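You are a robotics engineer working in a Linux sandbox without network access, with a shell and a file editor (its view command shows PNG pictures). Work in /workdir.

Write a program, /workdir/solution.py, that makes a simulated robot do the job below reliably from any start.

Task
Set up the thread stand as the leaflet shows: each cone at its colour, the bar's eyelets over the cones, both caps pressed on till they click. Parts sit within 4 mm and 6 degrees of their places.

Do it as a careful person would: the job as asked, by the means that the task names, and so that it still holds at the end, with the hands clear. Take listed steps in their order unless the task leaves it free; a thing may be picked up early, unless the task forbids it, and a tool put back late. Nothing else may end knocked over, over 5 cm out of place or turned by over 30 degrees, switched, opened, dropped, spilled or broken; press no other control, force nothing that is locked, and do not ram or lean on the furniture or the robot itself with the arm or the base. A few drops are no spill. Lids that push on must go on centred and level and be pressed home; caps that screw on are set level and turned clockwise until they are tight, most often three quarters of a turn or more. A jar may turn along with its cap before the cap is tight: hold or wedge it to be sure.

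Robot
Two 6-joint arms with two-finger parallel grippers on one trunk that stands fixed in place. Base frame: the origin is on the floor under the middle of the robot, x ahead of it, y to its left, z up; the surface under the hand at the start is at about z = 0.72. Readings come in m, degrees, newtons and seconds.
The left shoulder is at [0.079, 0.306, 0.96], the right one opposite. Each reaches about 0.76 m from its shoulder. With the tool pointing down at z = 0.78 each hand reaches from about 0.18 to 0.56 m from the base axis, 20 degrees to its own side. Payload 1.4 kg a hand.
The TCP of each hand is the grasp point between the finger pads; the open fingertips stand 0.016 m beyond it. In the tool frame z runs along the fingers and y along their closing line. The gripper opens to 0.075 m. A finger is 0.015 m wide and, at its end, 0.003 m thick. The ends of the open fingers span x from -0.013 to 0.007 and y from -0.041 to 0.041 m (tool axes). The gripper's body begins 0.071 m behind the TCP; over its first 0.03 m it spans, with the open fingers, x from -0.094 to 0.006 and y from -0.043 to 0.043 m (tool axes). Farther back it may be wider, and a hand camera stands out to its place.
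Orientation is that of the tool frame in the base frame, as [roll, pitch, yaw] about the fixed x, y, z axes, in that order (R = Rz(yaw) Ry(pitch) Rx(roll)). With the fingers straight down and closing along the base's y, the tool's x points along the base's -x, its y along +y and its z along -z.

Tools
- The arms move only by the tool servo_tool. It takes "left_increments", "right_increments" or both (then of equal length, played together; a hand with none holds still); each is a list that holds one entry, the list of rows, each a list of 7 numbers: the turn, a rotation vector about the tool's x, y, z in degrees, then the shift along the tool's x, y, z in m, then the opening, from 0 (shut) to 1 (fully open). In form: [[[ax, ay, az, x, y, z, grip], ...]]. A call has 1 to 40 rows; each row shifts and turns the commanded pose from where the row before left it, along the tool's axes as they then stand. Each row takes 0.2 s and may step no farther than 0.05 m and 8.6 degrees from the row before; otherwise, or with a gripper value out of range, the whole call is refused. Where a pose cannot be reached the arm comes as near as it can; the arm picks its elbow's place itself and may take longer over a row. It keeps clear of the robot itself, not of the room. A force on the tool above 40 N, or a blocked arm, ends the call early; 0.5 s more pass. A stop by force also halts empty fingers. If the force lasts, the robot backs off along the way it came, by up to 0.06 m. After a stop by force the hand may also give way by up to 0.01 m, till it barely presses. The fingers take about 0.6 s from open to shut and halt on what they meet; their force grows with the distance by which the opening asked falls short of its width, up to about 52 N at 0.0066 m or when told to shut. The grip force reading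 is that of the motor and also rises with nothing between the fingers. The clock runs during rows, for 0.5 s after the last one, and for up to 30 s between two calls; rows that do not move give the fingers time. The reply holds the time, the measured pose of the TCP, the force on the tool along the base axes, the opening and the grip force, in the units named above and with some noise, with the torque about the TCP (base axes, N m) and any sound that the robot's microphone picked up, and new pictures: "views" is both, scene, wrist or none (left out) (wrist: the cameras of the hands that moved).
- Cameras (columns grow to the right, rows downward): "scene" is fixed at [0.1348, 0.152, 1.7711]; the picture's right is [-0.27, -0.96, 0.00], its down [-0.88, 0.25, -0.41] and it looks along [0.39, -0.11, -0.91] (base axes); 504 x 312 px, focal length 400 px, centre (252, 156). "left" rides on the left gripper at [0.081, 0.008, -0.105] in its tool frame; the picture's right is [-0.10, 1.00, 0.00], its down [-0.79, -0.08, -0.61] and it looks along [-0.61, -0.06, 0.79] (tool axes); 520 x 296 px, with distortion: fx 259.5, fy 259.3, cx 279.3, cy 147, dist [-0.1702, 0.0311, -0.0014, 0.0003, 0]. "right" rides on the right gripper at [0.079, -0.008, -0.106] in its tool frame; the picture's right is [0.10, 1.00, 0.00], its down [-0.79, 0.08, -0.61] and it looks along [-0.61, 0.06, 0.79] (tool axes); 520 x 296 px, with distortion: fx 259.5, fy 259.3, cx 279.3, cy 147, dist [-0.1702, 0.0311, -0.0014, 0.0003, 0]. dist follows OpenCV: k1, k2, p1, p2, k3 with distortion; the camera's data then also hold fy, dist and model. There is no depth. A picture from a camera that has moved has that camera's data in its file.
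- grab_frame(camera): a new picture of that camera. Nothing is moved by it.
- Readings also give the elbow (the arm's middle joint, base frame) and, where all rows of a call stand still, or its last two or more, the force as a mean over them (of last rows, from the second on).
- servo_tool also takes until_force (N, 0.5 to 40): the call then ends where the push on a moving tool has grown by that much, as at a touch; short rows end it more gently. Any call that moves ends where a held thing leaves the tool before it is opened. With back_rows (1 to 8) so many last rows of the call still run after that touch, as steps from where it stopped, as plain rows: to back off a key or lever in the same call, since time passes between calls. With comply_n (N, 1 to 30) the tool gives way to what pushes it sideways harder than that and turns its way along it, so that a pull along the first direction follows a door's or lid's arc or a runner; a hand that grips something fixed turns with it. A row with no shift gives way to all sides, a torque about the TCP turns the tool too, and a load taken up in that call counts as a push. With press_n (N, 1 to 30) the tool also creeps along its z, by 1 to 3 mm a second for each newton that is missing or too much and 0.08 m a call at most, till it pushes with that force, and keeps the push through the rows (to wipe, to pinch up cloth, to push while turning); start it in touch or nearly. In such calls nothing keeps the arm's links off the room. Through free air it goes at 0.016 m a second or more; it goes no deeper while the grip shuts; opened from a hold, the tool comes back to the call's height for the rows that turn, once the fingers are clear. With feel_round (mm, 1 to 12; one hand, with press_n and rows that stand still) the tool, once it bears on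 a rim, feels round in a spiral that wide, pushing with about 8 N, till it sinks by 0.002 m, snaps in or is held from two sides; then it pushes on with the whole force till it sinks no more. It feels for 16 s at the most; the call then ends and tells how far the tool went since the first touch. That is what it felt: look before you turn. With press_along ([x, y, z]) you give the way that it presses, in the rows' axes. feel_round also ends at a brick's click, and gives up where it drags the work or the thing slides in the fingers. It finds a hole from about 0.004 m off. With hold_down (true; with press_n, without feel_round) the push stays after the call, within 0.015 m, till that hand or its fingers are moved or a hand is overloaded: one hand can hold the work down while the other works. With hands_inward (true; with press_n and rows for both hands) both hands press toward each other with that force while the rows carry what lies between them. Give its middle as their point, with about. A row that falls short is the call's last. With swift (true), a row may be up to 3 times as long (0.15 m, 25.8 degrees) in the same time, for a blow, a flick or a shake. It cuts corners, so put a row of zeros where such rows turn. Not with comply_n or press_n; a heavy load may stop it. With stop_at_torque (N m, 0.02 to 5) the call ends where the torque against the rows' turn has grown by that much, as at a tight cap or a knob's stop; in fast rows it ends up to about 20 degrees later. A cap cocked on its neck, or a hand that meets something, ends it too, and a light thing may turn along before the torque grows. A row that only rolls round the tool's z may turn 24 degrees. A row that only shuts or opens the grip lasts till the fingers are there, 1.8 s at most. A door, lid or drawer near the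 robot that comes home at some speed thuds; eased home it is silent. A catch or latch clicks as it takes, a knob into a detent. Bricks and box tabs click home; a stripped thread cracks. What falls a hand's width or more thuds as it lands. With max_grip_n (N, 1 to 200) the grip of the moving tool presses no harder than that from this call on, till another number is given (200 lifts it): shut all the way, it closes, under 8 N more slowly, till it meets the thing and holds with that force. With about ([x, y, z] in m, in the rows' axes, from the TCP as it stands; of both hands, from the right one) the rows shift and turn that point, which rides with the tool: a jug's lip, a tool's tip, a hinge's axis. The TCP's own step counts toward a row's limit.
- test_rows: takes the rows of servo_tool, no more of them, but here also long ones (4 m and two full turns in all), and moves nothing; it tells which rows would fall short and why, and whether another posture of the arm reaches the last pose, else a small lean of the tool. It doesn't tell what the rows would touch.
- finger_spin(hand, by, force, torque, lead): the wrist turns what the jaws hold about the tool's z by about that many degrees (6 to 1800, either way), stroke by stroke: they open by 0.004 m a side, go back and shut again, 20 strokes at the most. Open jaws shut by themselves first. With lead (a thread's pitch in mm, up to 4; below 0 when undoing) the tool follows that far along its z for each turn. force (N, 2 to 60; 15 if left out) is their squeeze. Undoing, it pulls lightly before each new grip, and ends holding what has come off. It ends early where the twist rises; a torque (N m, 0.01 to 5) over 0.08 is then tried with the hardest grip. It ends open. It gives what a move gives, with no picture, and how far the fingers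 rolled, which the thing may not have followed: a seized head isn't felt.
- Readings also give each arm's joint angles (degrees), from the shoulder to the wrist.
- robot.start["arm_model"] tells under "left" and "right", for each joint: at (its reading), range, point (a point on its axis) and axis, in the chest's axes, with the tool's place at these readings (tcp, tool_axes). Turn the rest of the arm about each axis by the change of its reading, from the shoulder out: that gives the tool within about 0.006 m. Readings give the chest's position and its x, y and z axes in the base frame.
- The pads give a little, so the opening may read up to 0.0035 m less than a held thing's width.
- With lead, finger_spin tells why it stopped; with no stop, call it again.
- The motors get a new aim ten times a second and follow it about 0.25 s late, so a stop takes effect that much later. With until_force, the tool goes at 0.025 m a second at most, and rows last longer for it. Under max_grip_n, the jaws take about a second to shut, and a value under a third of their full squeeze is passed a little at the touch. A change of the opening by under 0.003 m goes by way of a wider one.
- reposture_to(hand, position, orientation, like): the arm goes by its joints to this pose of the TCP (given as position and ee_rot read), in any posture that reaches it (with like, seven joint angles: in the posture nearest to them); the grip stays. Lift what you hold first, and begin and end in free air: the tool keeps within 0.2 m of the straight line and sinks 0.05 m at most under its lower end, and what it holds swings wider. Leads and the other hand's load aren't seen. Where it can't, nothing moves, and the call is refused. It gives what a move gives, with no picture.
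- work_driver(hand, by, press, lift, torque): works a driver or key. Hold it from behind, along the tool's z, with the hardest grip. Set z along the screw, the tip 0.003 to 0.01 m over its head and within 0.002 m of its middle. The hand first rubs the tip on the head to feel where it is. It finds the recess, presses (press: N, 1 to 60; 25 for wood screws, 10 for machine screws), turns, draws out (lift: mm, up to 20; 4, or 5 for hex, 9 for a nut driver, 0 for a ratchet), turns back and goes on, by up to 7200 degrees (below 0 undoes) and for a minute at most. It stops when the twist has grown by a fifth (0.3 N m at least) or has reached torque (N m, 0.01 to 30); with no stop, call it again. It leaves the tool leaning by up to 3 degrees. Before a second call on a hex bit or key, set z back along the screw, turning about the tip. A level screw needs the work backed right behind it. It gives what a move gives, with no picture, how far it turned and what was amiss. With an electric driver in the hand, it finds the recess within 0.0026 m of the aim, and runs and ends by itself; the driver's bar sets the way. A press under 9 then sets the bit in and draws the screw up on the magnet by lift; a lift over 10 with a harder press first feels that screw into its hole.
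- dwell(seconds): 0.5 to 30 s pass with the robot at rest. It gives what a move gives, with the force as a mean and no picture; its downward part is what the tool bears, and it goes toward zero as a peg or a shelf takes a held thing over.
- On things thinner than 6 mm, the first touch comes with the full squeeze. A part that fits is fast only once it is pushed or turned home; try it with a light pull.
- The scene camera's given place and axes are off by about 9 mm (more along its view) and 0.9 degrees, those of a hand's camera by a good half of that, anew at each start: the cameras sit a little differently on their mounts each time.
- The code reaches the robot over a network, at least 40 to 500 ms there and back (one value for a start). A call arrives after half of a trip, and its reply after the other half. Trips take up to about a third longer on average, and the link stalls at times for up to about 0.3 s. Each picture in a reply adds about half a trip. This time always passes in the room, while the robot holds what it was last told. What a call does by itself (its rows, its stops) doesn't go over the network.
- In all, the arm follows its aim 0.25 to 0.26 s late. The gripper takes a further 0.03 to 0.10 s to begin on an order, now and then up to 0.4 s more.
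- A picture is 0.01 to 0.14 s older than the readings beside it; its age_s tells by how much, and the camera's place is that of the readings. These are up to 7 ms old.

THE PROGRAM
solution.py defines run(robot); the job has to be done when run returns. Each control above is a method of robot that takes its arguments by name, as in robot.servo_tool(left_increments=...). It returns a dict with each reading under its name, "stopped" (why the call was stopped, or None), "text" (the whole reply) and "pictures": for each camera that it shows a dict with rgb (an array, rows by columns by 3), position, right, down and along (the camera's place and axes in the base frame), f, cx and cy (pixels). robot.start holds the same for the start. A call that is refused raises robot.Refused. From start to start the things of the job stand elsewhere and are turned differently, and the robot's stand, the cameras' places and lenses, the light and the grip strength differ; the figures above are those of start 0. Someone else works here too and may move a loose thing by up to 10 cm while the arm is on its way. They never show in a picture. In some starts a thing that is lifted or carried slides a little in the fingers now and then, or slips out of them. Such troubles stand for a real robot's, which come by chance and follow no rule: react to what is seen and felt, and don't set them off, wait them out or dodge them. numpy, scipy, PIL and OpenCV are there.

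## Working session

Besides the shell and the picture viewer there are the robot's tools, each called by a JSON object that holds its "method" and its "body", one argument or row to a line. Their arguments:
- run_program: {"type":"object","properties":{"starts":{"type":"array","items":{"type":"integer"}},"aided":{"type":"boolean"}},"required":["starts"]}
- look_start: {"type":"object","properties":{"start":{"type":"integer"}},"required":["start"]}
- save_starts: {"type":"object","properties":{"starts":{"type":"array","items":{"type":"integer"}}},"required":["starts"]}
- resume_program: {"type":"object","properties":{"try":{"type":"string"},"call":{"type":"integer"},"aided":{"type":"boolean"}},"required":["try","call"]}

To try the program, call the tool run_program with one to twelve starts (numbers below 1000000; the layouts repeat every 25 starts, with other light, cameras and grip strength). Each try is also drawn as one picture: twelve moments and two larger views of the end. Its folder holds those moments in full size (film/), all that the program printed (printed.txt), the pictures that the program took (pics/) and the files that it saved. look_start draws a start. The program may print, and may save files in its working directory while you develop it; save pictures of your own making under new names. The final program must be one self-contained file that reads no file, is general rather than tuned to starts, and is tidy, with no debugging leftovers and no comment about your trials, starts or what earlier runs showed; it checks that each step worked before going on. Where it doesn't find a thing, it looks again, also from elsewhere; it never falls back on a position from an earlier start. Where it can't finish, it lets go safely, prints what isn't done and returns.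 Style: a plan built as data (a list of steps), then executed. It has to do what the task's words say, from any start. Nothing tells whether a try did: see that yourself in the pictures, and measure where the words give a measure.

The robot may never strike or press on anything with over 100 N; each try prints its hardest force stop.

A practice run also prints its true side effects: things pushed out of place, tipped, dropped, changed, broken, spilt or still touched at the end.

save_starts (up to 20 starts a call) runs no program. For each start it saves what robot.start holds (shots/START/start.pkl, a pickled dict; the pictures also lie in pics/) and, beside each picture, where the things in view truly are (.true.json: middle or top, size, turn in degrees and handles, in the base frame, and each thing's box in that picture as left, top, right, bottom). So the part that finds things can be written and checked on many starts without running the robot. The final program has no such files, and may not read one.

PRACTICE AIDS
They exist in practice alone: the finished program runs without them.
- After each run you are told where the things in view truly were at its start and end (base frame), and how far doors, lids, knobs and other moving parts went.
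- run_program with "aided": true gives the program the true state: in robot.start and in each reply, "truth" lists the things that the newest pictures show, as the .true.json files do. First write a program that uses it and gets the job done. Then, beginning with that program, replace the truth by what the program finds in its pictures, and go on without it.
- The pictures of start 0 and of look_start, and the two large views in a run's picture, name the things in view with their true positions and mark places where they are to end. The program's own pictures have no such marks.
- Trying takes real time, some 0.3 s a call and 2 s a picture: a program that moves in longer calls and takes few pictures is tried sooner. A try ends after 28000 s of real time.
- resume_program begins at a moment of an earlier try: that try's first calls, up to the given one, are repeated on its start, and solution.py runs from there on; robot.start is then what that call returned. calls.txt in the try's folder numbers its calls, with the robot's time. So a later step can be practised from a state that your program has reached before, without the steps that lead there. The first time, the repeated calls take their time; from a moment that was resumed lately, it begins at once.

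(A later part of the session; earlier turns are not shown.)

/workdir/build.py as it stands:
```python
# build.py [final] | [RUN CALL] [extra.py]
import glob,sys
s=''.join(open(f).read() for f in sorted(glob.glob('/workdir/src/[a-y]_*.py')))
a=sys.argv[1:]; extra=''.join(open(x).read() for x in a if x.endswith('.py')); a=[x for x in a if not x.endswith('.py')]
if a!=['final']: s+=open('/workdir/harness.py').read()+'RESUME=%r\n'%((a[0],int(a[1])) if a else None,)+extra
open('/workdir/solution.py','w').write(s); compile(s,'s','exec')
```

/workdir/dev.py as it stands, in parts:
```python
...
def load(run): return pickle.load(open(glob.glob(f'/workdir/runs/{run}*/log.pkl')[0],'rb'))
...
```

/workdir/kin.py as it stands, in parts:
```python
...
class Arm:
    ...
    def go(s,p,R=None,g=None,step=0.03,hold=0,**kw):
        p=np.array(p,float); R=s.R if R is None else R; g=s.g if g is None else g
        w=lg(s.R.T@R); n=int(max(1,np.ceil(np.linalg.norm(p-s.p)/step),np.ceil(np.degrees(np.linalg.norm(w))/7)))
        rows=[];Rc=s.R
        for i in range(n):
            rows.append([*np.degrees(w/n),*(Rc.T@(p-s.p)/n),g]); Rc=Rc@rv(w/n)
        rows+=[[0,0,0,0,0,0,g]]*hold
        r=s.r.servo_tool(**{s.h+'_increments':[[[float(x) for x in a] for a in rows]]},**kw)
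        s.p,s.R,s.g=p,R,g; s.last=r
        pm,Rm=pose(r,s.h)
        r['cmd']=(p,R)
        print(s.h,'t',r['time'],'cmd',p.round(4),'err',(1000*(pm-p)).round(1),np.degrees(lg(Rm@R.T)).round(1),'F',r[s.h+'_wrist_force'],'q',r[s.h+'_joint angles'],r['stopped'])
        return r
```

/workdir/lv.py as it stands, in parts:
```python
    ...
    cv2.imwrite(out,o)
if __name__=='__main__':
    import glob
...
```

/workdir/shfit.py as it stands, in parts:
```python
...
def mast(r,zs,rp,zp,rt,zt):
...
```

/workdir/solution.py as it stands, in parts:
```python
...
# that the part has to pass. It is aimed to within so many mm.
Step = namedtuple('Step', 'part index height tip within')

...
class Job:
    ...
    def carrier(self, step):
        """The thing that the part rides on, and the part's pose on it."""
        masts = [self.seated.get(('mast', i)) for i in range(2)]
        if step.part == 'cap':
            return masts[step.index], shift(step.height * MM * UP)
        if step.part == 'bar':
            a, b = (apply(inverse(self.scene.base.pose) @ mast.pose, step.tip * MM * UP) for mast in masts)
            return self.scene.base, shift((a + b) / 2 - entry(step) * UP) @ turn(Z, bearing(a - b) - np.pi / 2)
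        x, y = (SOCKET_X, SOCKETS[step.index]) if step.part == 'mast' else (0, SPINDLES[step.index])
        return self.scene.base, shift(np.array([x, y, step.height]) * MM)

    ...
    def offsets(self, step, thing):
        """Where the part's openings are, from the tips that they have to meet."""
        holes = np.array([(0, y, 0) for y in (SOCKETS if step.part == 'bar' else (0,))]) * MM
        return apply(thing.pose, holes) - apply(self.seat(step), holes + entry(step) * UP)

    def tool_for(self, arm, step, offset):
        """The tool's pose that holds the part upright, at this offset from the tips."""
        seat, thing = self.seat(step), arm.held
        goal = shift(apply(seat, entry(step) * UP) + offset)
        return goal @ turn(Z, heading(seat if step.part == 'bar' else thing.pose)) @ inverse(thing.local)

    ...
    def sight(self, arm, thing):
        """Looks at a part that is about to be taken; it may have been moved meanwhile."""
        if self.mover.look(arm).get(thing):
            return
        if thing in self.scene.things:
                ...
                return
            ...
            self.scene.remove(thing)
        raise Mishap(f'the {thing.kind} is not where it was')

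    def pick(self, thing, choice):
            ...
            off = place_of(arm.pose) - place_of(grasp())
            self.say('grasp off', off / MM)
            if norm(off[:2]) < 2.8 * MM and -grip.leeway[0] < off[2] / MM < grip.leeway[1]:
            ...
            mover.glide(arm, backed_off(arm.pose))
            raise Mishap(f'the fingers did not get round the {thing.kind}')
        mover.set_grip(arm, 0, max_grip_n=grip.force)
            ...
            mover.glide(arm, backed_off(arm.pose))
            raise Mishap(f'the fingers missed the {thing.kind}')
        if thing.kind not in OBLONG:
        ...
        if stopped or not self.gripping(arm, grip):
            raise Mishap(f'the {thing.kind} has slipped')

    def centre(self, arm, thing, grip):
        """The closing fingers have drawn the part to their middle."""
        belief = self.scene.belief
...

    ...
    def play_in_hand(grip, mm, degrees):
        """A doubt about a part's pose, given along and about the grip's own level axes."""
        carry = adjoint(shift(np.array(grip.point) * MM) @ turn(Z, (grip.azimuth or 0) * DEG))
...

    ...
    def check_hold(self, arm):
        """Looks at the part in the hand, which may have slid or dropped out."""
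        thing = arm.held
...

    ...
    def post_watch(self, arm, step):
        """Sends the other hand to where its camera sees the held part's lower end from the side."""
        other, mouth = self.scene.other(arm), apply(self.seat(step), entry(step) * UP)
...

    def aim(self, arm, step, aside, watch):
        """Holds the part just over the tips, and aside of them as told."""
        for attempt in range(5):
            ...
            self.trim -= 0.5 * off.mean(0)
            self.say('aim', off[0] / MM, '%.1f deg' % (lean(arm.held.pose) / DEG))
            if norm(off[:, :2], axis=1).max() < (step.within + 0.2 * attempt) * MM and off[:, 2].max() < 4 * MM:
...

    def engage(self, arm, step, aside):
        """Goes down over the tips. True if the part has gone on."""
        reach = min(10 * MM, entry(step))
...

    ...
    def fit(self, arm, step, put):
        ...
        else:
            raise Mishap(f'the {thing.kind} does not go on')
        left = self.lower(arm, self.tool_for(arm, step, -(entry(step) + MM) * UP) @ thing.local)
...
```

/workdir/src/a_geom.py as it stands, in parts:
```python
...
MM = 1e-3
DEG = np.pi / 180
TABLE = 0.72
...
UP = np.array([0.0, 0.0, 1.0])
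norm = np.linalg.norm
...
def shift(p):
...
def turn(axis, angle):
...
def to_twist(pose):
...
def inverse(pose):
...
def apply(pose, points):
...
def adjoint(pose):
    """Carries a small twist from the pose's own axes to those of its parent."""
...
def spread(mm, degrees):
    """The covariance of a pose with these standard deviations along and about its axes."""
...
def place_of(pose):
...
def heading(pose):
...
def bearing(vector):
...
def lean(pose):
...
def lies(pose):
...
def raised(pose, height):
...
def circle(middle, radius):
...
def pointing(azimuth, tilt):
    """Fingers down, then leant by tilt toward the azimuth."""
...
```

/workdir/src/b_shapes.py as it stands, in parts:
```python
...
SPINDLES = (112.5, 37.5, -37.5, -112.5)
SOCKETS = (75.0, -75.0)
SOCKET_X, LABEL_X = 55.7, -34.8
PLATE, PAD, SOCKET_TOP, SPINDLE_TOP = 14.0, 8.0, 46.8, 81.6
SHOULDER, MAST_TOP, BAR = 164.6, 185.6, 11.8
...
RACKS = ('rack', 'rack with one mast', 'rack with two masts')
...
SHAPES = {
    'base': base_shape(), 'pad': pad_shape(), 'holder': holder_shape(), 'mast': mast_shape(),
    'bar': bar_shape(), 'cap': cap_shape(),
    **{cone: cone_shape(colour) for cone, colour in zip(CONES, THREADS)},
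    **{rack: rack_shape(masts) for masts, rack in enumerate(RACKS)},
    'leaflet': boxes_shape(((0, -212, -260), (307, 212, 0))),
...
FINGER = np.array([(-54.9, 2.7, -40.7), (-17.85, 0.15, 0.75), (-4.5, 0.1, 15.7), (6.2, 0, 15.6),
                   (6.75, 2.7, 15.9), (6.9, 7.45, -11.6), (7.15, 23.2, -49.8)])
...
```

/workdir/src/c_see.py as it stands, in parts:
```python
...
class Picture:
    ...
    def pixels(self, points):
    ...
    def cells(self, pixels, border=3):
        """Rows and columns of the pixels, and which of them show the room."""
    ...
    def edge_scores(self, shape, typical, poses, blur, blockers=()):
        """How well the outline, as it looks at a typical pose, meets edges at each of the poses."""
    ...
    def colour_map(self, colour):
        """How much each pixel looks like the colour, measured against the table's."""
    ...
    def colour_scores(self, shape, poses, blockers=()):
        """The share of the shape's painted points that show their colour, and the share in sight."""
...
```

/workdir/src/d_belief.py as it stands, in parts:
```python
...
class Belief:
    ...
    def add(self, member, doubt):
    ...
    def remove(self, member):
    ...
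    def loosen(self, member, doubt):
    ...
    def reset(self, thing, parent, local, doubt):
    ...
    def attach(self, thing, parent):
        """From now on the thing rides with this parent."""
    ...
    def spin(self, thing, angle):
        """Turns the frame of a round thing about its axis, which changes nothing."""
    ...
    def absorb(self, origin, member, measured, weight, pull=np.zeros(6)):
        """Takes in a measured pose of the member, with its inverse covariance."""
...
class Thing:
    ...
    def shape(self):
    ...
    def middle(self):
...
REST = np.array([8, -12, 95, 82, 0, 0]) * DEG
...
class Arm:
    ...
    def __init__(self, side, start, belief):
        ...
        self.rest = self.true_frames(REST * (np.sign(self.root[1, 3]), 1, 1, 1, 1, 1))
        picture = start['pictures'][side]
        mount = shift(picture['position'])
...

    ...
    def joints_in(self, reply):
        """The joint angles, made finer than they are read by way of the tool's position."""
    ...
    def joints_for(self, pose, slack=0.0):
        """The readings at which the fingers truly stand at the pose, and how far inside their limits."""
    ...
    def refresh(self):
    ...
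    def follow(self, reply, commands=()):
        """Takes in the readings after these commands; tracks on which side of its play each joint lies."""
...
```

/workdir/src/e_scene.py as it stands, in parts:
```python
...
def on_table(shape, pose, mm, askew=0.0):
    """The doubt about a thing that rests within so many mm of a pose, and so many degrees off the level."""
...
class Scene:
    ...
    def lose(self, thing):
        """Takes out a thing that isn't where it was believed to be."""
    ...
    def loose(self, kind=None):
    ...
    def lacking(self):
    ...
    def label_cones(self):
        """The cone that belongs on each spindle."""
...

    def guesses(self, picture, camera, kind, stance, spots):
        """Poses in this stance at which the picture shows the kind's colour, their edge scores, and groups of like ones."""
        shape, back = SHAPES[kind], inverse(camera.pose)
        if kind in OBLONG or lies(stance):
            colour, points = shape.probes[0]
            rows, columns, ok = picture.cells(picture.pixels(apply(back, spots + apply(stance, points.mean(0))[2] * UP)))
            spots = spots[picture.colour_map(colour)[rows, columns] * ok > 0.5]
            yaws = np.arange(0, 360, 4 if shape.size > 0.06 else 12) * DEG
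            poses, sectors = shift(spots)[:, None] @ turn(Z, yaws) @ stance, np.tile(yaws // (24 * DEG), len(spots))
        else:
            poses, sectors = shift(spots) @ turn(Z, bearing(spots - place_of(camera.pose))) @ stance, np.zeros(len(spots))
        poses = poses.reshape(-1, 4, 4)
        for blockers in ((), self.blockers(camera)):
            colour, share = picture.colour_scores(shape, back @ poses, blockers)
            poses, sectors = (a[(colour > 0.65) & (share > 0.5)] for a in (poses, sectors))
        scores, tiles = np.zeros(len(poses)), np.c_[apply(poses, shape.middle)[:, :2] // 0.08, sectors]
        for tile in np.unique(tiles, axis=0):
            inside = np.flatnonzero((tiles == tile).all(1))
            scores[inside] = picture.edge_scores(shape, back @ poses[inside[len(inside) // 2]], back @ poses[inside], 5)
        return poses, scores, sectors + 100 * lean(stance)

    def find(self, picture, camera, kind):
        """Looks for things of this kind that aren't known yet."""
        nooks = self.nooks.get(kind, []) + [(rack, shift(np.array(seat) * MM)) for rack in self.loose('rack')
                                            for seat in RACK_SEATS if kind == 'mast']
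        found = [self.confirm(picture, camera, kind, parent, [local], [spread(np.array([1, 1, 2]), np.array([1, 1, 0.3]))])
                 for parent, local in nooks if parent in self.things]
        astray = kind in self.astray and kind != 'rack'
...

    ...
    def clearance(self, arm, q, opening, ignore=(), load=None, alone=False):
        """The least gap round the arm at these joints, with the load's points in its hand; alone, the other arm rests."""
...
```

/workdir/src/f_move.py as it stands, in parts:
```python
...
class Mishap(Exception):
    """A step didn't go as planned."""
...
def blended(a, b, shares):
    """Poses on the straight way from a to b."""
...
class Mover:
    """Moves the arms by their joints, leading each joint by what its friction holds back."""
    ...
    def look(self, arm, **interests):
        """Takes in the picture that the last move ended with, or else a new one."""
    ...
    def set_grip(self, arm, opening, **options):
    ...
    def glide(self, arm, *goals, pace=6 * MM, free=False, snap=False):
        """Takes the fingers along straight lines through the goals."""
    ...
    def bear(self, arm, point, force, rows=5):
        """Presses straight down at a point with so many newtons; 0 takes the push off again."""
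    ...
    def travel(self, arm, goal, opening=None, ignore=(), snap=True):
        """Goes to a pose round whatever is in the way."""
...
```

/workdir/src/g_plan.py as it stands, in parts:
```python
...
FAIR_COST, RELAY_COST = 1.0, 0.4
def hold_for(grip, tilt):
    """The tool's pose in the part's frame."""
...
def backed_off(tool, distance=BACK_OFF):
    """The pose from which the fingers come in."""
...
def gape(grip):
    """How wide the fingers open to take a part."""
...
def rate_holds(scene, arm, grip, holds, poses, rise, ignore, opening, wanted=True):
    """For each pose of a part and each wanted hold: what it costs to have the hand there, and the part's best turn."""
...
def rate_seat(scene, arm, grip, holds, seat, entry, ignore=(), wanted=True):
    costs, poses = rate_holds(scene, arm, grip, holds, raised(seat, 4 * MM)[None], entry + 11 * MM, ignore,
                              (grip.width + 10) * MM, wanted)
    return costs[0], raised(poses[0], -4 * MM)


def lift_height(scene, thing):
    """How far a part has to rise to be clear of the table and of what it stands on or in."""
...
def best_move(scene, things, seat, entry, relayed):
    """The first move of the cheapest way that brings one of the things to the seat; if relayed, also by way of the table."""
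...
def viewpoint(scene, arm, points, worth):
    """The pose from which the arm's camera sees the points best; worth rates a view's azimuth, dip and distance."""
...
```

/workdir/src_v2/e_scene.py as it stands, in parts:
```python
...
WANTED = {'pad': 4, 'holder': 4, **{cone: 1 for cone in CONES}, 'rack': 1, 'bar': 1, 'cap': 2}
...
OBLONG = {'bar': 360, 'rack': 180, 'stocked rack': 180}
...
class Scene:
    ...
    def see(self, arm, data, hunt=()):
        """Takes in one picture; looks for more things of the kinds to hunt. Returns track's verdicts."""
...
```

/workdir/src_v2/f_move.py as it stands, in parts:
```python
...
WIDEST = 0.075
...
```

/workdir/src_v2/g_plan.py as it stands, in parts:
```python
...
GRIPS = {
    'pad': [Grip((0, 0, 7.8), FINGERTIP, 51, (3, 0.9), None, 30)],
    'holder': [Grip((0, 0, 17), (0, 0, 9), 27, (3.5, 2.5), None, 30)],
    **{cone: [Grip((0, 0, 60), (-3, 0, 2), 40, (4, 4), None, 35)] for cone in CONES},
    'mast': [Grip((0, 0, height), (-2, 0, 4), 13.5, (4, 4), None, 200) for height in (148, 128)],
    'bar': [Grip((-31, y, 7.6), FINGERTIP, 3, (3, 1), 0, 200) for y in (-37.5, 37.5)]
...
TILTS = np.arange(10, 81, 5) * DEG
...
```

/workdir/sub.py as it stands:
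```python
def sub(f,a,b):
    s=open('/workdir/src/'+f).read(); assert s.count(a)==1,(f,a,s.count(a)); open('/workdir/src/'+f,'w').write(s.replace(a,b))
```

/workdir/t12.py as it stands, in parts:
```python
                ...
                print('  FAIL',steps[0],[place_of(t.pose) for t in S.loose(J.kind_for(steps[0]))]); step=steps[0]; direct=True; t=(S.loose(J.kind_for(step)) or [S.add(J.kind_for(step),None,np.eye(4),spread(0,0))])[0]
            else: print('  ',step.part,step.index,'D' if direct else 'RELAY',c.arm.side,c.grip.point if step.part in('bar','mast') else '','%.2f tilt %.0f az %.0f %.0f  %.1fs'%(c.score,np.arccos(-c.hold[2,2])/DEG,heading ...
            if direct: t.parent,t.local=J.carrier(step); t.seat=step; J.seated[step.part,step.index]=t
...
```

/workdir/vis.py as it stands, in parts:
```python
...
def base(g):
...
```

```bash
cd /workdir; python - <<'EOF'
from sub import sub
sub('g_plan.py','''    costs, poses = rate_holds(scene, arm, grip, holds, raised(seat, 4 * MM)[None], entry + 11 * MM, ignore,
                              (grip.width + 10) * MM, wanted)
    return costs[0], raised(poses[0], -4 * MM)
''','''    wanted = wanted & (apply(holds, FINGER * MM)[..., 2].min(1) > -0.5 * MM)
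    costs, poses = rate_holds(scene, arm, grip, holds, raised(seat, 8 * MM)[None], entry + 7 * MM, ignore,
                              (grip.width + 10) * MM, wanted)
    return costs[0], raised(poses[0], -8 * MM)
''')
EOF
cat > src/h_job.py <<'EOF'


# ---------------------------------------------------------------- the job

# A step brings a part to its seat. Heights in mm, over what carries the part: of the seat, and of the tip or rim
# that the part has to pass. It is aimed to within so many mm.
Step = namedtuple('Step', 'part index height tip within')

PLAN = [
    [Step('pad', i, PLATE, SPINDLE_TOP, 1.8) for i in range(4)],
    [Step('holder', i, PLATE + PAD, SPINDLE_TOP, 1.5) for i in range(4)],
    [Step('cone', i, PLATE + PAD, SPINDLE_TOP, 3.0) for i in (3, 2, 1, 0)],
    [Step('mast', i, PLATE, SOCKET_TOP, 1.0) for i in (0, 1)],
    [Step('bar', 0, SHOULDER, MAST_TOP, 1.8)],
    [Step('cap', i, SHOULDER + BAR, MAST_TOP, 1.4) for i in (0, 1)],
]

# Where the hands go to look round: x, y, z, azimuth and tilt.
VIEWS = {
    'right': [(0.36, -0.13, 0.97, 30, 0), (0.40, -0.04, 0.93, 25, 5), (0.46, -0.30, 0.92, 0, 10),
              (0.33, -0.33, 0.94, -25, 0), (0.33, -0.29, 0.97, 0, -5)],
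    'left': [(0.36, 0.15, 0.99, -25, 0), (0.42, 0.15, 0.98, 25, 25), (0.42, 0.30, 0.99, 5, 20),
             (0.30, 0.33, 0.98, 20, 5), (0.31, 0.29, 1.02, 0, 0)],
}
MORE_VIEWS = {
    'right': [(0.52, -0.36, 0.90, -12, 25), (0.52, -0.28, 0.90, 8, 25), (0.40, -0.37, 0.90, 12, 0),
              (0.27, -0.2, 0.92, 0, -10), (0.30, -0.02, 0.95, 15, -10)],
    'left': [(0.48, 0.33, 0.98, -10, 20), (0.27, 0.2, 0.98, 0, -10), (0.38, 0.36, 0.98, -20, 0)],
}
HOVER = 5 * MM
PRESSES = (8, 12, 16, 20, 25)
ASIDES = [np.zeros(3)] * 3 + [(1 + 0.25 * i) * MM * turn(Z, 2.4 * i)[:3, X] for i in range(7)]
SLIDES = ((2.5, 4), (7, 12), (16, 30))
MOST_MOVES = 24


class Stuck(Exception):
    """The job can't be finished."""


def view_pose(view):
    return shift(view[:3]) @ pointing(view[3] * DEG, view[4] * DEG)


def entry(step):
    return (step.tip - step.height) * MM


def play_in_hand(grip, mm, degrees):
    """A doubt about a part's pose, given along and about the grip's own level axes."""
    carry = adjoint(shift(np.array(grip.point) * MM) @ turn(Z, (grip.azimuth or 0) * DEG))
    return carry @ spread(mm, degrees * np.array([1, 1, grip.azimuth is not None])) @ carry.T


def gripping(arm, grip):
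    return max(grip.width - 7, 0.15 * grip.width) < arm.opening / MM < grip.width + 5


class Job:
    def __init__(self, robot):
        self.scene = Scene(robot.start)
        self.mover = Mover(robot, self.scene)
        self.seated = {}
        self.origin = None
        self.trim = np.zeros(3)

    def say(self, *words):
        pass

    def checkpoint(self):
        pass

    # -------- looking round

    def park(self, arm):
        if norm(place_of(arm.pose) - place_of(arm.rest[6])) > 0.08:
            self.mover.travel(arm, arm.rest[6], snap=False)

    def tour(self, views, enough=lambda: False, hunt=()):
        for arm in self.scene.arms:
            for view in views[arm.side]:
                if enough():
                    return
                with contextlib.suppress(Mishap):
                    self.park(self.scene.other(arm))
                    self.mover.travel(arm, view_pose(view), WIDEST)
                    self.mover.look(arm, hunt=hunt)
                    self.say('view', view, self.scene.lacking())

    def survey(self):
        self.tour(VIEWS, hunt=WANTED)
        self.tour(MORE_VIEWS, lambda: not self.scene.lacking(), WANTED)
        if self.scene.base is None:
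            raise Stuck('the stand is not in sight')

    def look_at(self, points, side, distance, **interests):
        """Looks at the points from about so far, and from about so many degrees aside of the nearer arm."""
        for arm in sorted(self.scene.arms, key=lambda arm: norm(place_of(arm.root) - points.mean(0))):
            facing = bearing(points.mean(0) - place_of(arm.root)) + side * DEG
            with contextlib.suppress(Mishap):
                self.park(self.scene.other(arm))
                pose = viewpoint(self.scene, arm, points, lambda azimuth, dip, away:
                                 np.cos(dip - 55 * DEG) * (1.5 + np.cos(azimuth - facing)) / (abs(away - distance) + 0.25))
                if pose is not None:
                    self.mover.travel(arm, pose, WIDEST)
                    self.say('look at', points.mean(0), arm.side, side, place_of(arm.camera.pose))
                    return self.mover.look(arm, **interests)
        return {}

    def seek(self, kind):
        """Looks for a missing part: round the place where it was last, then everywhere."""
        scene, lead = self.scene, self.scene.leads.pop(kind, None)

        def found():
            for thing in scene.loose(kind):
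                if thing.sightings < 2 and kind in scene.astray:
                    self.study(thing)
            return kind not in scene.lacking()

        self.say('seek', kind, lead)
        for side, distance in ((0, 0.3), (60, 0.25), (-60, 0.25)) if lead is not None else ():
            if not found():
                self.look_at(circle((*lead[:2], TABLE + 0.02), 0.05), side, distance)
        for views in (VIEWS, MORE_VIEWS):
            self.tour(views, found)
        self.say('found', found(), [(t.middle, lean(t.pose) / DEG, t.sightings) for t in scene.loose(kind)])
        scene.leads.pop(kind, None)

    def study(self, thing):
        """Finds a part anew from close by, which tells better how it lies, and looks from another side too."""
        points = apply(thing.pose, thing.shape.probes[0][1])
        self.scene.remove(thing)
        for side in (-30, 40):
            self.look_at(points, side, 0.15 + thing.shape.size)

    # -------- seats

    def kind_for(self, step):
        return self.scene.label_cones()[step.index] if step.part == 'cone' else step.part

    def carrier(self, step):
        """The thing that the part rides on, and the part's pose on it."""
        masts = [self.seated.get(('mast', i)) for i in range(2)]
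        if step.part == 'cap':
            return masts[step.index], shift(step.height * MM * UP)
        if step.part == 'bar':
            a, b = (apply(inverse(self.scene.base.pose) @ mast.pose, step.tip * MM * UP) for mast in masts)
            return self.scene.base, shift((a + b) / 2 - entry(step) * UP) @ turn(Z, bearing(a - b) - np.pi / 2)
        x, y = (SOCKET_X, SOCKETS[step.index]) if step.part == 'mast' else (0, SPINDLES[step.index])
        return self.scene.base, shift(np.array([x, y, step.height]) * MM)

    def seat(self, step):
        carrier, local = self.carrier(step)
        return carrier.pose @ local

    def offsets(self, step, thing):
        """Where the part's openings are, from the tips that they have to meet."""
        holes = np.array([(0, y, 0) for y in (SOCKETS if step.part == 'bar' else (0,))]) * MM
        return apply(thing.pose, holes) - apply(self.seat(step), holes + entry(step) * UP)

    def sits(self, step, thing):
        off = self.offsets(step, thing) + entry(step) * UP
        return norm(off, axis=1).max() < 3.5 * MM and lean(thing.pose) < 5 * DEG

    def tool_for(self, arm, step, offset):
        """The tool's pose that holds the part upright, at this offset from the tips."""
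        seat, thing = self.seat(step), arm.held
        goal = shift(apply(seat, entry(step) * UP) + offset)
        return goal @ turn(Z, heading(seat if step.part == 'bar' else thing.pose)) @ inverse(thing.local)

    # -------- taking and leaving

    def sight(self, arm, thing):
        """Looks at a part that is about to be taken; it may have been moved meanwhile."""
        shifts = [on_table(thing.shape, thing.pose, mm) for mm in (4, 12)]
        verdict = self.mover.look(arm, focus=thing, shifts=shifts).get(thing)
        if verdict is False:
            self.scene.lose(thing)
            self.mover.look(arm)
        if thing not in self.scene.things:
            raise Mishap(f'the {thing.kind} is not where it was')

    def reach_for(self, move):
        """Brings the open fingers round the part."""
        arm, thing, grip = move.arm, move.thing, move.grip
        self.park(self.scene.other(arm))
        over = backed_off(thing.pose @ move.hold)
        top = apply(thing.pose, thing.shape.hull)[:, 2].max()
        higher = raised(over, np.clip(top + 0.035 - place_of(over)[2], 0, 0.03))
        self.mover.travel(arm, higher if arm.joints_for(higher)[1] > 0 and thing.kind != 'mast' else over, gape(grip))
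        self.sight(arm, thing)
        trim = np.zeros(3)
        for attempt in range(6):
            goal = shift(trim) @ thing.pose @ move.hold
            way = [backed_off(goal, 0.015), goal] if attempt else [goal]
            q, room = arm.joints_for(blended(arm.pose, thing.pose @ move.hold, np.linspace(0.2, 1, 5)))
            if room.min() < -6 * DEG or self.scene.clearance(arm, q, gape(grip), [thing]).min() < -4 * MM:
                raise Mishap(f'the way to the {thing.kind} is not free')
            self.mover.glide(arm, *way, free=thing.kind != 'pad', snap=True)
            self.sight(arm, thing)
            off = place_of(arm.pose) - place_of(thing.pose @ move.hold)
            self.say('grasp off', off / MM)
            if norm(off[:2]) < (2.8 + 0.3 * attempt) * MM and -grip.leeway[0] < off[2] / MM < grip.leeway[1] + 0.2 * attempt:
                return
            trim = np.clip(trim - 0.6 * off, -8 * MM, 8 * MM)
        if norm(off) > 6 * MM:
            raise Mishap(f'the fingers did not get round the {thing.kind}')

    def pick(self, move):
        arm, thing, grip, belief = move.arm, move.thing, move.grip, self.scene.belief
        belief.spin(thing, heading(inverse(thing.pose) @ move.pick))
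        thing.tries += 1
        self.reach_for(move)
        self.mover.set_grip(arm, 0, max_grip_n=grip.force)
        self.say('opening', arm.opening / MM)
        if not gripping(arm, grip):
            belief.loosen(thing, on_table(thing.shape, thing.pose, 4))
            raise Mishap(f'the fingers missed the {thing.kind}')
        self.origin = thing.pose
        self.centre(arm, thing, grip)
        belief.attach(thing, arm)
        belief.loosen(thing, play_in_hand(grip, 0.3, 0.6))
        arm.held, arm.hold = thing, grip

    def centre(self, arm, thing, grip):
        """The closing fingers have drawn the part to their middle."""
        belief = self.scene.belief
        point = np.array(grip.point) * MM
        turns = np.array([2, 0.3, 2]) if lies(thing.pose) or grip.azimuth is not None else np.array([1, 0.3, 2])
        belief.loosen(thing, play_in_hand(grip, np.array([0.6, 3, 0.1]), turns))
        local = inverse(arm.pose) @ thing.pose
        across = local[1, :3]
        slope = np.r_[across, np.cross(point, across)]
        belief.absorb(arm, thing, shift((0, -apply(local, point)[1], 0)) @ local, np.outer(slope, slope) / (0.5 * MM) ** 2)

    def lift(self, arm):
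        height = lift_height(self.scene, arm.held)
        if height:
            self.mover.glide(arm, raised(arm.pose, height))
        if not gripping(arm, arm.hold):
            raise Mishap(f'the {arm.held.kind} has slipped')

    def check_hold(self, arm):
        """Looks at the part in the hand, which may have slid or dropped out."""
        thing = arm.held
        slight, *slides = [play_in_hand(arm.hold, mm * np.array([0.8, 0.1, 1]), degrees * np.array([0.2, 1, 0.2]))
                           for mm, degrees in ((0.15, 0.2), *SLIDES)]
        self.scene.belief.loosen(thing, slight)
        before = thing.local
        verdict = self.mover.look(arm, focus=thing, shifts=slides).get(thing)
        self.say('held', verdict, to_twist(inverse(before) @ thing.local) * UNITS)
        if verdict is False or not gripping(arm, arm.hold):
            raise Mishap(f'the {thing.kind} has slipped')

    def let_go(self, arm, parent):
        self.scene.belief.attach(arm.held, parent)
        arm.held = None
        self.mover.set_grip(arm, arm.opening + 0.012)
        self.mover.glide(arm, backed_off(arm.pose, 0.035), snap=True)

    def lower(self, arm, goal):
        """Takes the held part down to a pose, or as far as it goes."""
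        thing = arm.held
        for _ in range(3):
            before = thing.middle[2]
            self.mover.glide(arm, goal @ inverse(thing.local))
            left = thing.middle[2] - apply(goal, thing.shape.middle)[2]
            self.say('lower', (place_of(thing.pose) - place_of(goal)) / MM)
            if left < 3 * MM or before - thing.middle[2] < 0.5 * MM:
                return

    def put_down(self, arm, spot, check=True):
        """Sets the held part down."""
        thing = arm.held
        self.lift(arm)
        self.mover.travel(arm, raised(spot, 0.04 if thing.kind == 'mast' else 0.025) @ inverse(thing.local))
        if check:
            self.check_hold(arm)
        self.lower(arm, raised(spot, -MM))
        self.let_go(arm, None)
        pose = shift((thing.middle - apply(spot, thing.shape.middle)) * (1, 1, 0)) @ spot
        self.scene.belief.reset(thing, None, pose, on_table(thing.shape, pose, 2.5))
        thing.tries = 0
        self.sight(arm, thing)

    # -------- fitting a part

    def post_watch(self, arm, step):
        """Sends the other hand to where its camera sees the held part's lower end from the side."""
        other, mouth = self.scene.other(arm), apply(self.seat(step), entry(step) * UP)
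        points = np.concatenate([circle(mouth + height * UP, 0.015) for height in (-0.012, 0.002)])
        facing = heading(arm.held.pose)
        pose = viewpoint(self.scene, other, points, lambda azimuth, dip, away:
                         (0.3 + np.abs(np.sin(azimuth - facing))) * np.sqrt(np.cos(dip)) / (away + 0.1))
        if pose is not None:
            with contextlib.suppress(Mishap):
                self.mover.travel(other, pose, WIDEST)
                self.say('watch', place_of(pose), norm(place_of(other.camera.pose) - mouth), self.offsets(step, arm.held)[0] / MM)
                self.mover.look(other)
                self.say('watched', self.offsets(step, arm.held)[0] / MM)
                return other
        return None

    def aim(self, arm, step, aside, watch):
        """Holds the part just over the tips, and aside of them as told."""
        for attempt in range(5):
            goal = self.tool_for(arm, step, aside + self.trim + HOVER * UP)
            low = self.offsets(step, arm.held)[:, 2].min() < HOVER + 6 * MM
            self.mover.glide(arm, *[raised(goal, 10 * MM)] * int(low), goal, pace=4 * MM, free=True)
            if watch:
                self.mover.look(watch)
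            off = self.offsets(step, arm.held) - aside - HOVER * UP
            self.trim = np.clip(self.trim - 0.5 * off.mean(0), -8 * MM, 8 * MM)
            self.say('aim', off[0] / MM, '%.1f deg' % (lean(arm.held.pose) / DEG))
            if norm(off[:, :2], axis=1).max() < (step.within + 0.2 * attempt) * MM and off[:, 2].max() < 4 * MM:
                return

    def engage(self, arm, step, aside):
        """Goes down over the tips. True if the part has gone on."""
        reach = min(10 * MM, entry(step))
        for _ in range(2):
            self.mover.glide(arm, self.tool_for(arm, step, aside + self.trim - reach * UP), pace=2.5 * MM, snap=True)
            self.check_hold(arm)
            off = self.offsets(step, arm.held)
            self.say('engage', off[0] / MM)
            if self.mover.clicked or off[:, 2].max() < -0.55 * reach:
                return norm(off[:, :2], axis=1).max() < 7 * MM or self.mover.clicked
            if norm(off[:, :2], axis=1).max() > 5 * MM:
                break
        return False

    def press(self, arm, forces, home):
        """Presses the held part down, harder each time, till it is home."""
        if not home():
            for force in forces:
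                self.mover.bear(arm, place_of(arm.held.pose), force)
                self.say('press', force, place_of(arm.held.pose) / MM, self.mover.reply[arm.side + '_wrist_force'])
                if home():
                    break
            self.mover.bear(arm, place_of(arm.held.pose), 0)
        if not home():
            raise Mishap(f'the {arm.held.kind} does not go home')

    def thread_on(self, arm, step):
        """Carries the held part over its seat, and takes it down onto it."""
        thing, watch = arm.held, None
        self.lift(arm)
        (cost,), (put,) = rate_seat(self.scene, arm, arm.hold, inverse(thing.local)[None], self.seat(step), entry(step))
        if not np.isfinite(cost):
            raise Mishap(f'the {thing.kind} lies badly in the hand')
        self.mover.travel(arm, raised(put, entry(step) + 0.018) @ inverse(thing.local))
        self.check_hold(arm)
        self.trim = np.zeros(3)
        for attempt, aside in enumerate(ASIDES):
            if attempt == 2:
                watch = self.post_watch(arm, step)
            self.aim(arm, step, aside, watch)
            if self.engage(arm, step, aside):
                break
        else:
            raise Mishap(f'the {thing.kind} does not go on')
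        if not self.mover.clicked:
            self.lower(arm, self.tool_for(arm, step, -(entry(step) + MM) * UP) @ thing.local)
        if step.part == 'cap':
            self.press(arm, PRESSES, lambda: self.mover.clicked)
        else:
            self.press(arm, PRESSES[:2], lambda: self.offsets(step, thing)[:, 2].max() + entry(step) < 4 * MM)

    def fit(self, arm, step):
        """Seats the held part, lets go and looks whether it sits."""
        thing, scene = arm.held, self.scene
        carrier, local = self.carrier(step)
        scene.nooks[thing.kind] = [(carrier, local)]
        for tries_left in (2, 1, 0):
            try:
                self.thread_on(arm, step)
                break
            except Mishap as mishap:
                self.say('mishap in fit:', mishap)
                if self.mover.clicked:
                    break
                if not tries_left or not gripping(arm, arm.hold):
                    raise
        self.let_go(arm, carrier)
        local = local if step.part == 'bar' else local @ turn(Z, heading(thing.local))
        scene.belief.reset(thing, carrier, local, spread(np.array([0.5, 0.5, 2]), np.array([0.7, 0.7, 0.3 * (step.part == 'bar')])))
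        if self.mover.clicked:
            self.accept(step, thing)
        interests = dict(focus=thing, shifts=[spread(np.array([1, 1, 10]), np.array([2, 2, 0]))])
        verdict = self.mover.look(arm, **interests).get(thing)
        for side in (40, -40):
            if not verdict and thing in scene.loose():
                verdict = self.look_at(apply(thing.pose, thing.shape.probes[0][1]), side, 0.2, **interests).get(thing)
        self.say('seated', verdict, to_twist(inverse(local) @ thing.local) * UNITS)

    def accept(self, step, thing):
        thing.seat, self.seated[step.part, step.index] = step, thing
        self.scene.nooks.pop(thing.kind, None)
        self.mover.clicked = False

    # -------- the plan

    def free_hands(self):
        """After a mishap: a part that is still held goes back to where it was, and the hands open and draw back."""
        for arm in self.scene.arms:
            with contextlib.suppress(Mishap):
                if arm.held is not None and gripping(arm, arm.hold):
                    self.put_down(arm, self.origin, check=False)
            if arm.held is not None:
                self.scene.astray.add(arm.held.kind)
                self.scene.lose(arm.held)
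                arm.held = None
            with contextlib.suppress(Mishap):
                if arm.grip == 0:
                    self.mover.set_grip(arm, arm.opening + 0.012)
                    self.mover.glide(arm, backed_off(arm.pose, 0.035), snap=True)
                    self.mover.look(arm)

    def open_steps(self, stage):
        """The steps of the stage that aren't done; a cap is done only by its click."""
        for step in stage:
            for thing in self.scene.loose(self.kind_for(step)):
                if (step.part, step.index) not in self.seated and step.part != 'cap' and self.sits(step, thing):
                    self.accept(step, thing)
        return [step for step in stage if (step.part, step.index) not in self.seated]

    def choose(self, steps):
        """The first step for which there is a fair move, else the one with the cheapest."""
        options = []
        for relayed, step in itertools.product((False, True), steps):
            things = self.scene.loose(self.kind_for(step))
            if things:
                options.append((best_move(self.scene, things, self.seat(step), entry(step), relayed), step))
                if options[-1][0].cost < FAIR_COST + relayed:
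                    break
        return min(options, key=lambda option: option[0].cost, default=(None, None))

    def advance(self, steps):
        """Makes one move toward one of the steps, or looks for a part that is missing."""
        scene = self.scene
        missed = [kind for kind in scene.lacking() if kind in scene.leads]
        if missed:
            return self.seek(missed[0])
        move, step = self.choose(steps)
        if move is None or move.thing is None:
            kind = self.kind_for(steps[0])
            if kind in self.sought:
                raise Stuck(f'no {kind} is in sight and in reach')
            self.sought.add(kind)
            scene.astray.add(kind)
            for thing in scene.loose(kind):
                scene.lose(thing)
            return self.seek(kind)
        self.say('==', step[:2], 'direct' if move.spot is None else ('relay', place_of(move.spot), lean(move.spot) / DEG), move.arm.side, move.grip.point, 'cost %.2f' % move.cost, 'tilt %.0f' % (np.arccos(-move.hold[2, 2]) / DEG), place_of(move.thing.pose), 'lean %.0f' % (lean(move.thing.pose) / DEG))
        self.pick(move)
        self.sought.clear()
        self.mover.clicked = False
        return self.fit(move.arm, step) if move.spot is None else self.put_down(move.arm, move.spot)

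    def do_stage(self, stage):
        for _ in range(MOST_MOVES):
            steps = self.open_steps(stage)
            if not steps:
                return
            self.checkpoint()
            try:
                self.advance(steps)
            except Mishap as mishap:
                self.say('MISHAP', mishap)
                self.free_hands()
        if self.open_steps(stage):
            raise Stuck(f'the {stage[0].part} step failed again and again')

    def work(self):
        try:
            if self.scene.base is None:
                self.survey()
            for stage in PLAN:
                self.do_stage(stage)
        except Stuck as reason:
            undone = [f'{step.part} {step.index + 1}' for stage in PLAN for step in stage if step[:2] not in self.seated]
            print(f'Stopped, as {reason}. Not done: {", ".join(undone)}.')
        for arm in self.scene.arms:
            with contextlib.suppress(Mishap):
                self.park(arm)


UNITS = np.array([1e3] * 3 + [1 / DEG] * 3)


def run(robot):
    Job(robot).work()
EOF
python - <<'EOF'
import sys; sys.path.insert(0,'/workdir')
from sub import sub
sub('h_job.py',"        self.origin = None\n","        self.sought = set()\n        self.origin = None\n")
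EOF
python build.py; ls runs/009_start9 runs/008_start0; python - <<'EOF'
import json,glob
f=sorted(glob.glob('/workdir/shots/9/pics/*.true.json')); print(f); print(open(f[0]).read()[:900])
EOF
```

```text
runs/008_start0:
calls.txt
film.png
log.pkl
out.txt
printed.txt
solution.py

runs/009_start9:
calls.txt
film.png
log.pkl
out.txt
printed.txt
solution.py
['/workdir/shots/9/pics/000_left.true.json', '/workdir/shots/9/pics/000_right.true.json', '/workdir/shots/9/pics/000_scene.true.json']
{"time_s": 0.0, "things": [{"name": "cone pad", "centre": [0.535, -0.139, 0.724], "size": [0.052, 0.049, 0.008], "yaw": -65.0, "tilt": 0, "foot_top_z": [0.72, 0.728]}, {"name": "cone holder", "centre": [0.486, -0.331, 0.735], "size": [0.028, 0.028, 0.03], "yaw": -167.0, "tilt": 0, "foot_top_z": [0.72, 0.75], "box": [85, 156, 102, 174]}, {"name": "thread cone", "centre": [0.436, 0.327, 0.767], "size": [0.051, 0.048, 0.094], "yaw": 113.0, "tilt": 0, "foot_top_z": [0.72, 0.814], "box": [416, 101, 460, 149]}, {"name": "cone pad", "centre": [0.543, -0.399, 0.724], "size": [0.052, 0.049, 0.008], "yaw": -49.0, "tilt": 0, "foot_top_z": [0.72, 0.728], "box": [74, 172, 96, 190]}, {"name": "cone holder", "centre": [0.79, -0.354, 0.735], "size": [0.028, 0.028, 0.03], "yaw": -28.0, "tilt": 0, "foot_top_z": [0.72, 0.75]}, {"name": "thread cone", "centre": [0.458, 0.432, 0.767], "size": [0.051, 0.048, 
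```

```bash
cd /workdir; cat > t12.py <<'EOF'
exec(open("dev.py").read())
def surveyed(run):
    L=load(run); R=type('R',(),{'start':L[0][2]}); J=Job(R); S=J.scene; A={a.side:a for a in S.arms}
    for i in [4,5,3,1,2,6,10,11,9,7,8,12]:
        r=L[i][2]; h=list(r['pictures'])[0]; a=A[h]; a.q=a.joints_in(L[i-1][2]); a.follow(r); S.see(a,r['pictures'][h],hunt=WANTED)
    for a in S.arms: a.q=REST*(np.sign(a.root[1,3]),1,1,1,1,1); a.refresh()
    return J
def tilt_of(m): return TILTS[np.abs(hold_for(m.grip,TILTS)-m.hold).sum((1,2)).argmin()]/DEG
def plan_all(J,stages=PLAN):
    S=J.scene
    for stage in stages:
        n=0
        while steps:=[s for s in stage if (s.part,s.index) not in J.seated]:
            t0=time.time(); m,step=J.choose(steps); n+=1
            if m is None or m.thing is None or n>9:
                print('  FAIL',steps[0][:2],[place_of(t.pose) for t in S.loose(J.kind_for(steps[0]))],end=';'); step=steps[0]; direct=True; t=(S.loose(J.kind_for(step)) or [S.add(J.kind_for(step),None,np.eye(4),spread(0,0))])[0]
            else:
                direct=m.spot is None; t=m.thing
                print(' ',step.part,step.index,'' if direct else 'RELAY',m.arm.side[0],GRIPS[t.kind].index(m.grip) or '','c%.2f t%.0f %.0fs'%(m.cost,tilt_of(m),time.time()-t0),'' if direct else (place_of(m.spot),round(lean(m.spot)/DEG)),end=';')
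            if direct: t.parent,t.local=J.carrier(step); t.seat=step; J.seated[step.part,step.index]=t
            else: t.parent,t.local=None,m.spot
        print()
if __name__=='__main__':
  for run in sys.argv[1:]:
    t0=time.time(); J=surveyed(run); S=J.scene
    print(run,place_of(S.base.pose),'%.0fs'%(time.time()-t0),'lack',S.lacking(),'n',len(S.things),'astray',S.astray,S.leads.keys())
    pickle.dump([(t.kind,t.pose) for t in S.things],open(f'/tmp/sv_{run}.pkl','wb'))
    plan_all(J)
EOF
export OMP_NUM_THREADS=1; (python t12.py 008_start0 009_start13 009_start19 > /tmp/a.txt 2>&1 &) ; python t12.py 009_start4 009_start7 009_start8 009_start9 2>&1 | sed 's/  */ /g'; sleep 5; cat /tmp/a.txt | sed 's/  */ /g'
```

```text
(no output)
```

```bash
cd /workdir; export OMP_NUM_THREADS=1; time python t12.py 009_start4 ; echo rc $?; cat /tmp/a.txt; head -5 lv.py
```

```text
rc 137
import sys, cv2, numpy as np, pickle
# lv.py run scale cols idx[:cam][@x0,y0,x1,y1] ... (crop in raw pixel coords; hand pictures shown turned upright)
def sheet(ims,cols,out='v/a.png'):
    H=max(i.shape[0] for i in ims); W=max(i.shape[1] for i in ims)
    o=np.zeros(((len(ims)+cols-1)//cols*H,cols*W,3),np.uint8)bash:  1555 Killed                     python t12.py 009_start4

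real	0m7.199s
user	0m4.169s
sys	0m2.746s
```

```bash
cd /workdir; free -m; cat /sys/fs/cgroup/memory.max 2>/dev/null; export OMP_NUM_THREADS=1; (ulimit -v 2500000; python t12.py 009_start4 2>&1 | tail -20)
```

```text
               total        used        free      shared  buff/cache   available
Mem:            3984         212        3877          13          38        3772
Swap:              0           0           0
                                  ~~~~~~~~~^^^^^^^^^^^^^^^^^^^^^^^
  File "/workdir/src/e_scene.py", line 263, in find
    found += self.comb(picture, camera, kind, astray)
             ~~~~~~~~~^^^^^^^^^^^^^^^^^^^^^^^^^^^^^^^
  File "/workdir/src/e_scene.py", line 274, in comb
    poses, scores, groups = map(np.concatenate, zip(*[self.guesses(picture, camera, kind, stance, spots)
                                                      ~~~~~~~~~~~~^^^^^^^^^^^^^^^^^^^^^^^^^^^^^^^^^^^^^^
  File "/workdir/src/e_scene.py", line 247, in guesses
    colour, share = picture.colour_scores(shape, back @ poses, blockers)
                    ~~~~~~~~~~~~~~~~~~~~~^^^^^^^^^^^^^^^^^^^^^^^^^^^^^^^
  File "/workdir/src/c_see.py", line 160, in colour_scores
    ok &= self.unblocked(seen.reshape(-1, 3), blockers).reshape(ok.shape)
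          ~~~~~~~~~~~~~~^^^^^^^^^^^^^^^^^^^^^^^^^^^^^^^
  File "/workdir/src/c_see.py", line 61, in unblocked
    free &= ~shape.hides(place_of(back), apply(back, points), margin)
             ~~~~~~~~~~~^^^^^^^^^^^^^^^^^^^^^^^^^^^^^^^^^^^^^^^^^^^^^
  File "/workdir/src/b_shapes.py", line 115, in hides
    first, last = np.maximum(np.minimum(a, b), 0), np.minimum(np.maximum(a, b), 1)
                  ~~~~~~~~~~^^^^^^^^^^^^^^^^^^^^^
numpy._core._exceptions._ArrayMemoryError: Unable to allocate 153. MiB for an array with shape (10, 2004944) and data type float64
```

```bash
cd /workdir; python - <<'EOF'
s=open('src/e_scene.py').read()
a=s.index('    def guesses('); b=s.index('    def find(self')
s=s[:a]+'''    def guesses(self, picture, camera, kind, stance, spots):
        """Poses in this stance at which the picture shows the kind's colour, their edge scores, and groups of like ones."""
        shape, back, blockers = SHAPES[kind], inverse(camera.pose), self.blockers(camera)
        sectors = np.zeros((1, 1))
        if kind in OBLONG or lies(stance):
            colour, points = shape.probes[0]
            rows, columns, ok = picture.cells(picture.pixels(apply(back, spots + apply(stance, points.mean(0))[2] * UP)))
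            spots = spots[picture.colour_map(colour)[rows, columns] * ok > 0.5]
            sectors = np.arange(0, 180 if kind in RACKS[::2] else 360, 4 if shape.size > 0.06 else 10) * DEG
            sectors = sectors.reshape(-1, 5 if shape.size > 0.06 else 3)
        tiles, found = spots[:, :2] // 0.08, [(np.zeros((0, 4, 4)), np.zeros(0), np.zeros(0))]
        for tile, yaws in itertools.product(np.unique(tiles, axis=0), sectors):
            here = spots[(tiles == tile).all(1)]
            facing = bearing(here[0] - place_of(camera.pose))
            poses = (shift(here)[:, None] @ turn(Z, facing + yaws) @ stance).reshape(-1, 4, 4)
            colour, share = picture.colour_scores(shape, back @ poses)
            poses = poses[(colour > 0.65) & (share > 0.5)]
            if len(poses):
                scores = picture.edge_scores(shape, back @ poses[len(poses) // 2], back @ poses, 5)
                found.append((poses[scores > 0.1], scores[scores > 0.1], np.full((scores > 0.1).sum(), yaws[0])))
        poses, scores, groups = map(np.concatenate, zip(*found))
        best = np.argsort(-scores)[:4000]
        colour, share = picture.colour_scores(shape, back @ poses[best], blockers)
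        best = best[(colour > 0.65) & (share > 0.5)]
        return poses[best], scores[best], groups[best] + 100 * lean(stance)

'''+s[b:]
open('src/e_scene.py','w').write(s)
EOF
export OMP_NUM_THREADS=1; (python t12.py 008_start0 009_start13 009_start19 > /tmp/a.txt 2>&1 &) ; /usr/bin/time -f %MkB python t12.py 009_start4 009_start7 009_start8 009_start9 2>&1 | sed 's/  */ /g'; sleep 5; cat /tmp/a.txt | sed 's/  */ /g'
```

```text
bash: line 72: /usr/bin/time: No such file or directory
```

```bash
cd /workdir; export OMP_NUM_THREADS=1; python t12.py 009_start4 009_start7 009_start8 009_start9 2>&1 | sed 's/  */ /g'; sleep 5; cat /tmp/a.txt | sed 's/  */ /g'
```

```text
009_start4 [0.5 0.02 0.72] 16s lack [] n 21 astray set() dict_keys([])
 pad 0 r c0.49 t40 0s ; pad 1 r c0.24 t25 0s ; pad 2 r c0.21 t15 0s ; pad 3 r c0.34 t35 0s ;
 holder 0 r c0.22 t40 0s ; holder 1 r c0.03 t25 0s ; holder 2 r c0.01 t25 0s ; holder 3 r c0.01 t25 0s ;
 cone 3 l c0.16 t35 0s ; cone 2 l c0.02 t25 0s ; cone 1 l c0.01 t25 0s ; cone 0 l c0.01 t25 0s ;
 mast 0 l c0.01 t50 1s ; mast 1 l c0.01 t50 1s ;
 bar 0 r 2 c0.97 t35 0s ;
 cap 0 r c0.48 t45 0s ; cap 1 r c0.16 t35 0s ;
009_start7 [0.5 0.02 0.72] 14s lack [] n 21 astray set() dict_keys([])
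 pad 0 r c0.46 t35 0s ; pad 1 r c0.24 t25 1s ; pad 2 r c0.24 t25 0s ; pad 3 r c0.27 t30 0s ;
 holder 0 r c0.22 t40 0s ; holder 1 r c0.03 t25 0s ; holder 2 r c0.01 t25 0s ; holder 3 r c0.85 t50 0s ;
 cone 3 l c0.13 t30 0s ; cone 2 l c0.02 t25 0s ; cone 1 l c0.01 t25 0s ; cone 0 l c0.02 t25 0s ;
 mast 0 l c0.02 t50 1s ; mast 1 l c0.03 t50 1s ;
 bar 0 l 3 c0.89 t25 0s ;
 cap 0 r c0.43 t45 0s ; cap 1 r c0.16 t35 0s ;
009_start8 [ 0.45 -0.03 0.72] 15s lack ['pad'] n 20 astray set() dict_keys([])
 pad 0 r c0.38 t20 0s ; pad 1 r c0.25 t15 0s ; pad 2 r c0.35 t35 0s ; FAIL ('pad', 3) [];
 holder 0 r c0.17 t25 1s ; holder 1 r c0.04 t25 1s ; holder 2 r c0.04 t25 1s ; holder 3 r c0.08 t15 0s ;
 cone 3 l c0.32 t35 0s ; cone 2 l c0.11 t25 0s ; cone 1 l c0.02 t25 0s ; cone 0 l c0.02 t25 0s ;
 mast 0 l c0.02 t50 1s ; mast 1 l c0.09 t50 1s ;
 bar 0 r 2 c0.75 t25 0s ;
 cap 0 r c0.19 t35 0s ; cap 1 r c0.08 t25 0s ;
009_start9 [0.55 0.06 0.72] 18s lack [] n 21 astray set() dict_keys([])
 pad 0 l c0.56 t40 0s ; pad 1 r c0.46 t40 0s ; pad 2 r c0.30 t30 0s ; pad 3 r c0.46 t45 0s ;
 holder 0 l c0.29 t30 0s ; holder 1 r c0.12 t40 0s ; holder 2 r c0.03 t30 0s ; FAIL ('holder', 3) [array([ 0.78, -0.36, 0.72])];
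 cone 3 l c0.08 t35 0s ; cone 2 l c0.04 t30 0s ; cone 1 l c0.01 t25 0s ; cone 0 l c0.01 t25 0s ;
 mast 0 l c0.07 t55 0s ; mast 1 l c0.10 t65 0s ;
 bar 0 l 3 c0.80 t35 0s ;
 cap 1 r c0.22 t45 0s ; cap 0 RELAY r c0.87 t25 9s (array([ 0.45, -0.17, 0.72]), 0); cap 0 l c0.46 t35 0s ;
008_start0 [0.5 0.02 0.72] 16s lack [] n 21 astray set() dict_keys([])
 pad 0 r c0.49 t40 0s ; pad 1 r c0.25 t25 0s ; pad 2 r c0.21 t15 0s ; pad 3 r c0.31 t35 0s ;
 holder 0 r c0.23 t40 0s ; holder 1 r c0.04 t25 0s ; holder 2 r c0.01 t25 0s ; holder 3 r c0.01 t25 0s ;
 cone 3 l c0.19 t30 0s ; cone 2 l c0.01 t25 0s ; cone 1 l c0.01 t25 0s ; cone 0 l c0.00 t25 0s ;
 mast 0 l c0.00 t50 1s ; mast 1 l c0.01 t50 1s ;
 bar 0 l 3 c0.82 t25 0s ;
 cap 0 r c0.48 t45 0s ; cap 1 r c0.25 t30 0s ;
009_start13 [0.54 0.07 0.72] 17s lack [] n 21 astray set() dict_keys([])
 pad 0 l c0.58 t45 0s ; pad 1 r c0.46 t40 0s ; pad 2 r c0.30 t30 0s ; pad 3 r c0.22 t25 0s ;
 holder 0 l c0.49 t35 0s ; holder 1 r c0.13 t40 0s ; holder 2 r c0.04 t30 0s ; holder 3 r c0.21 t50 0s ;
 cone 3 l c0.17 t35 0s ; cone 2 l c0.04 t25 0s ; cone 1 l c0.04 t25 0s ; cone 0 l c0.04 t25 0s ;
 mast 0 l c0.04 t50 1s ; mast 1 l c0.05 t50 0s ;
 bar 0 RELAY l c1.75 t25 1s (array([0.44, 0.32, 0.72]), 0); bar 0 l 3 c0.71 t35 0s ;
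 cap 1 r c0.23 t45 0s ; cap 0 RELAY r c0.95 t25 8s (array([ 0.45, -0.16, 0.72]), 0); cap 0 l c0.54 t35 0s ;
009_start19 [ 0.55 -0.02 0.72] 17s lack [] n 21 astray set() dict_keys([])
 pad 0 r c0.41 t40 0s ; pad 1 r c0.30 t30 0s ; pad 2 r c0.31 t35 0s ; pad 3 r c1.69 t50 2s ;
 holder 0 r c0.10 t40 0s ; holder 1 r c0.04 t30 0s ; holder 2 r c0.01 t25 0s ; holder 3 r c0.09 t40 0s ;
 cone 3 l c0.37 t50 0s ; cone 2 l c0.15 t40 0s ; cone 1 l c0.06 t30 0s ; cone 0 l c0.04 t25 0s ;
 mast 0 l c0.04 t50 1s ; mast 1 l c0.09 t60 0s ;
 bar 0 RELAY l c1.93 t25 1s (array([0.48, 0.17, 0.72]), 0); bar 0 l 3 c0.86 t45 0s ;
 cap 0 r c0.62 t50 0s ; cap 1 r c0.19 t40 0s ;
```

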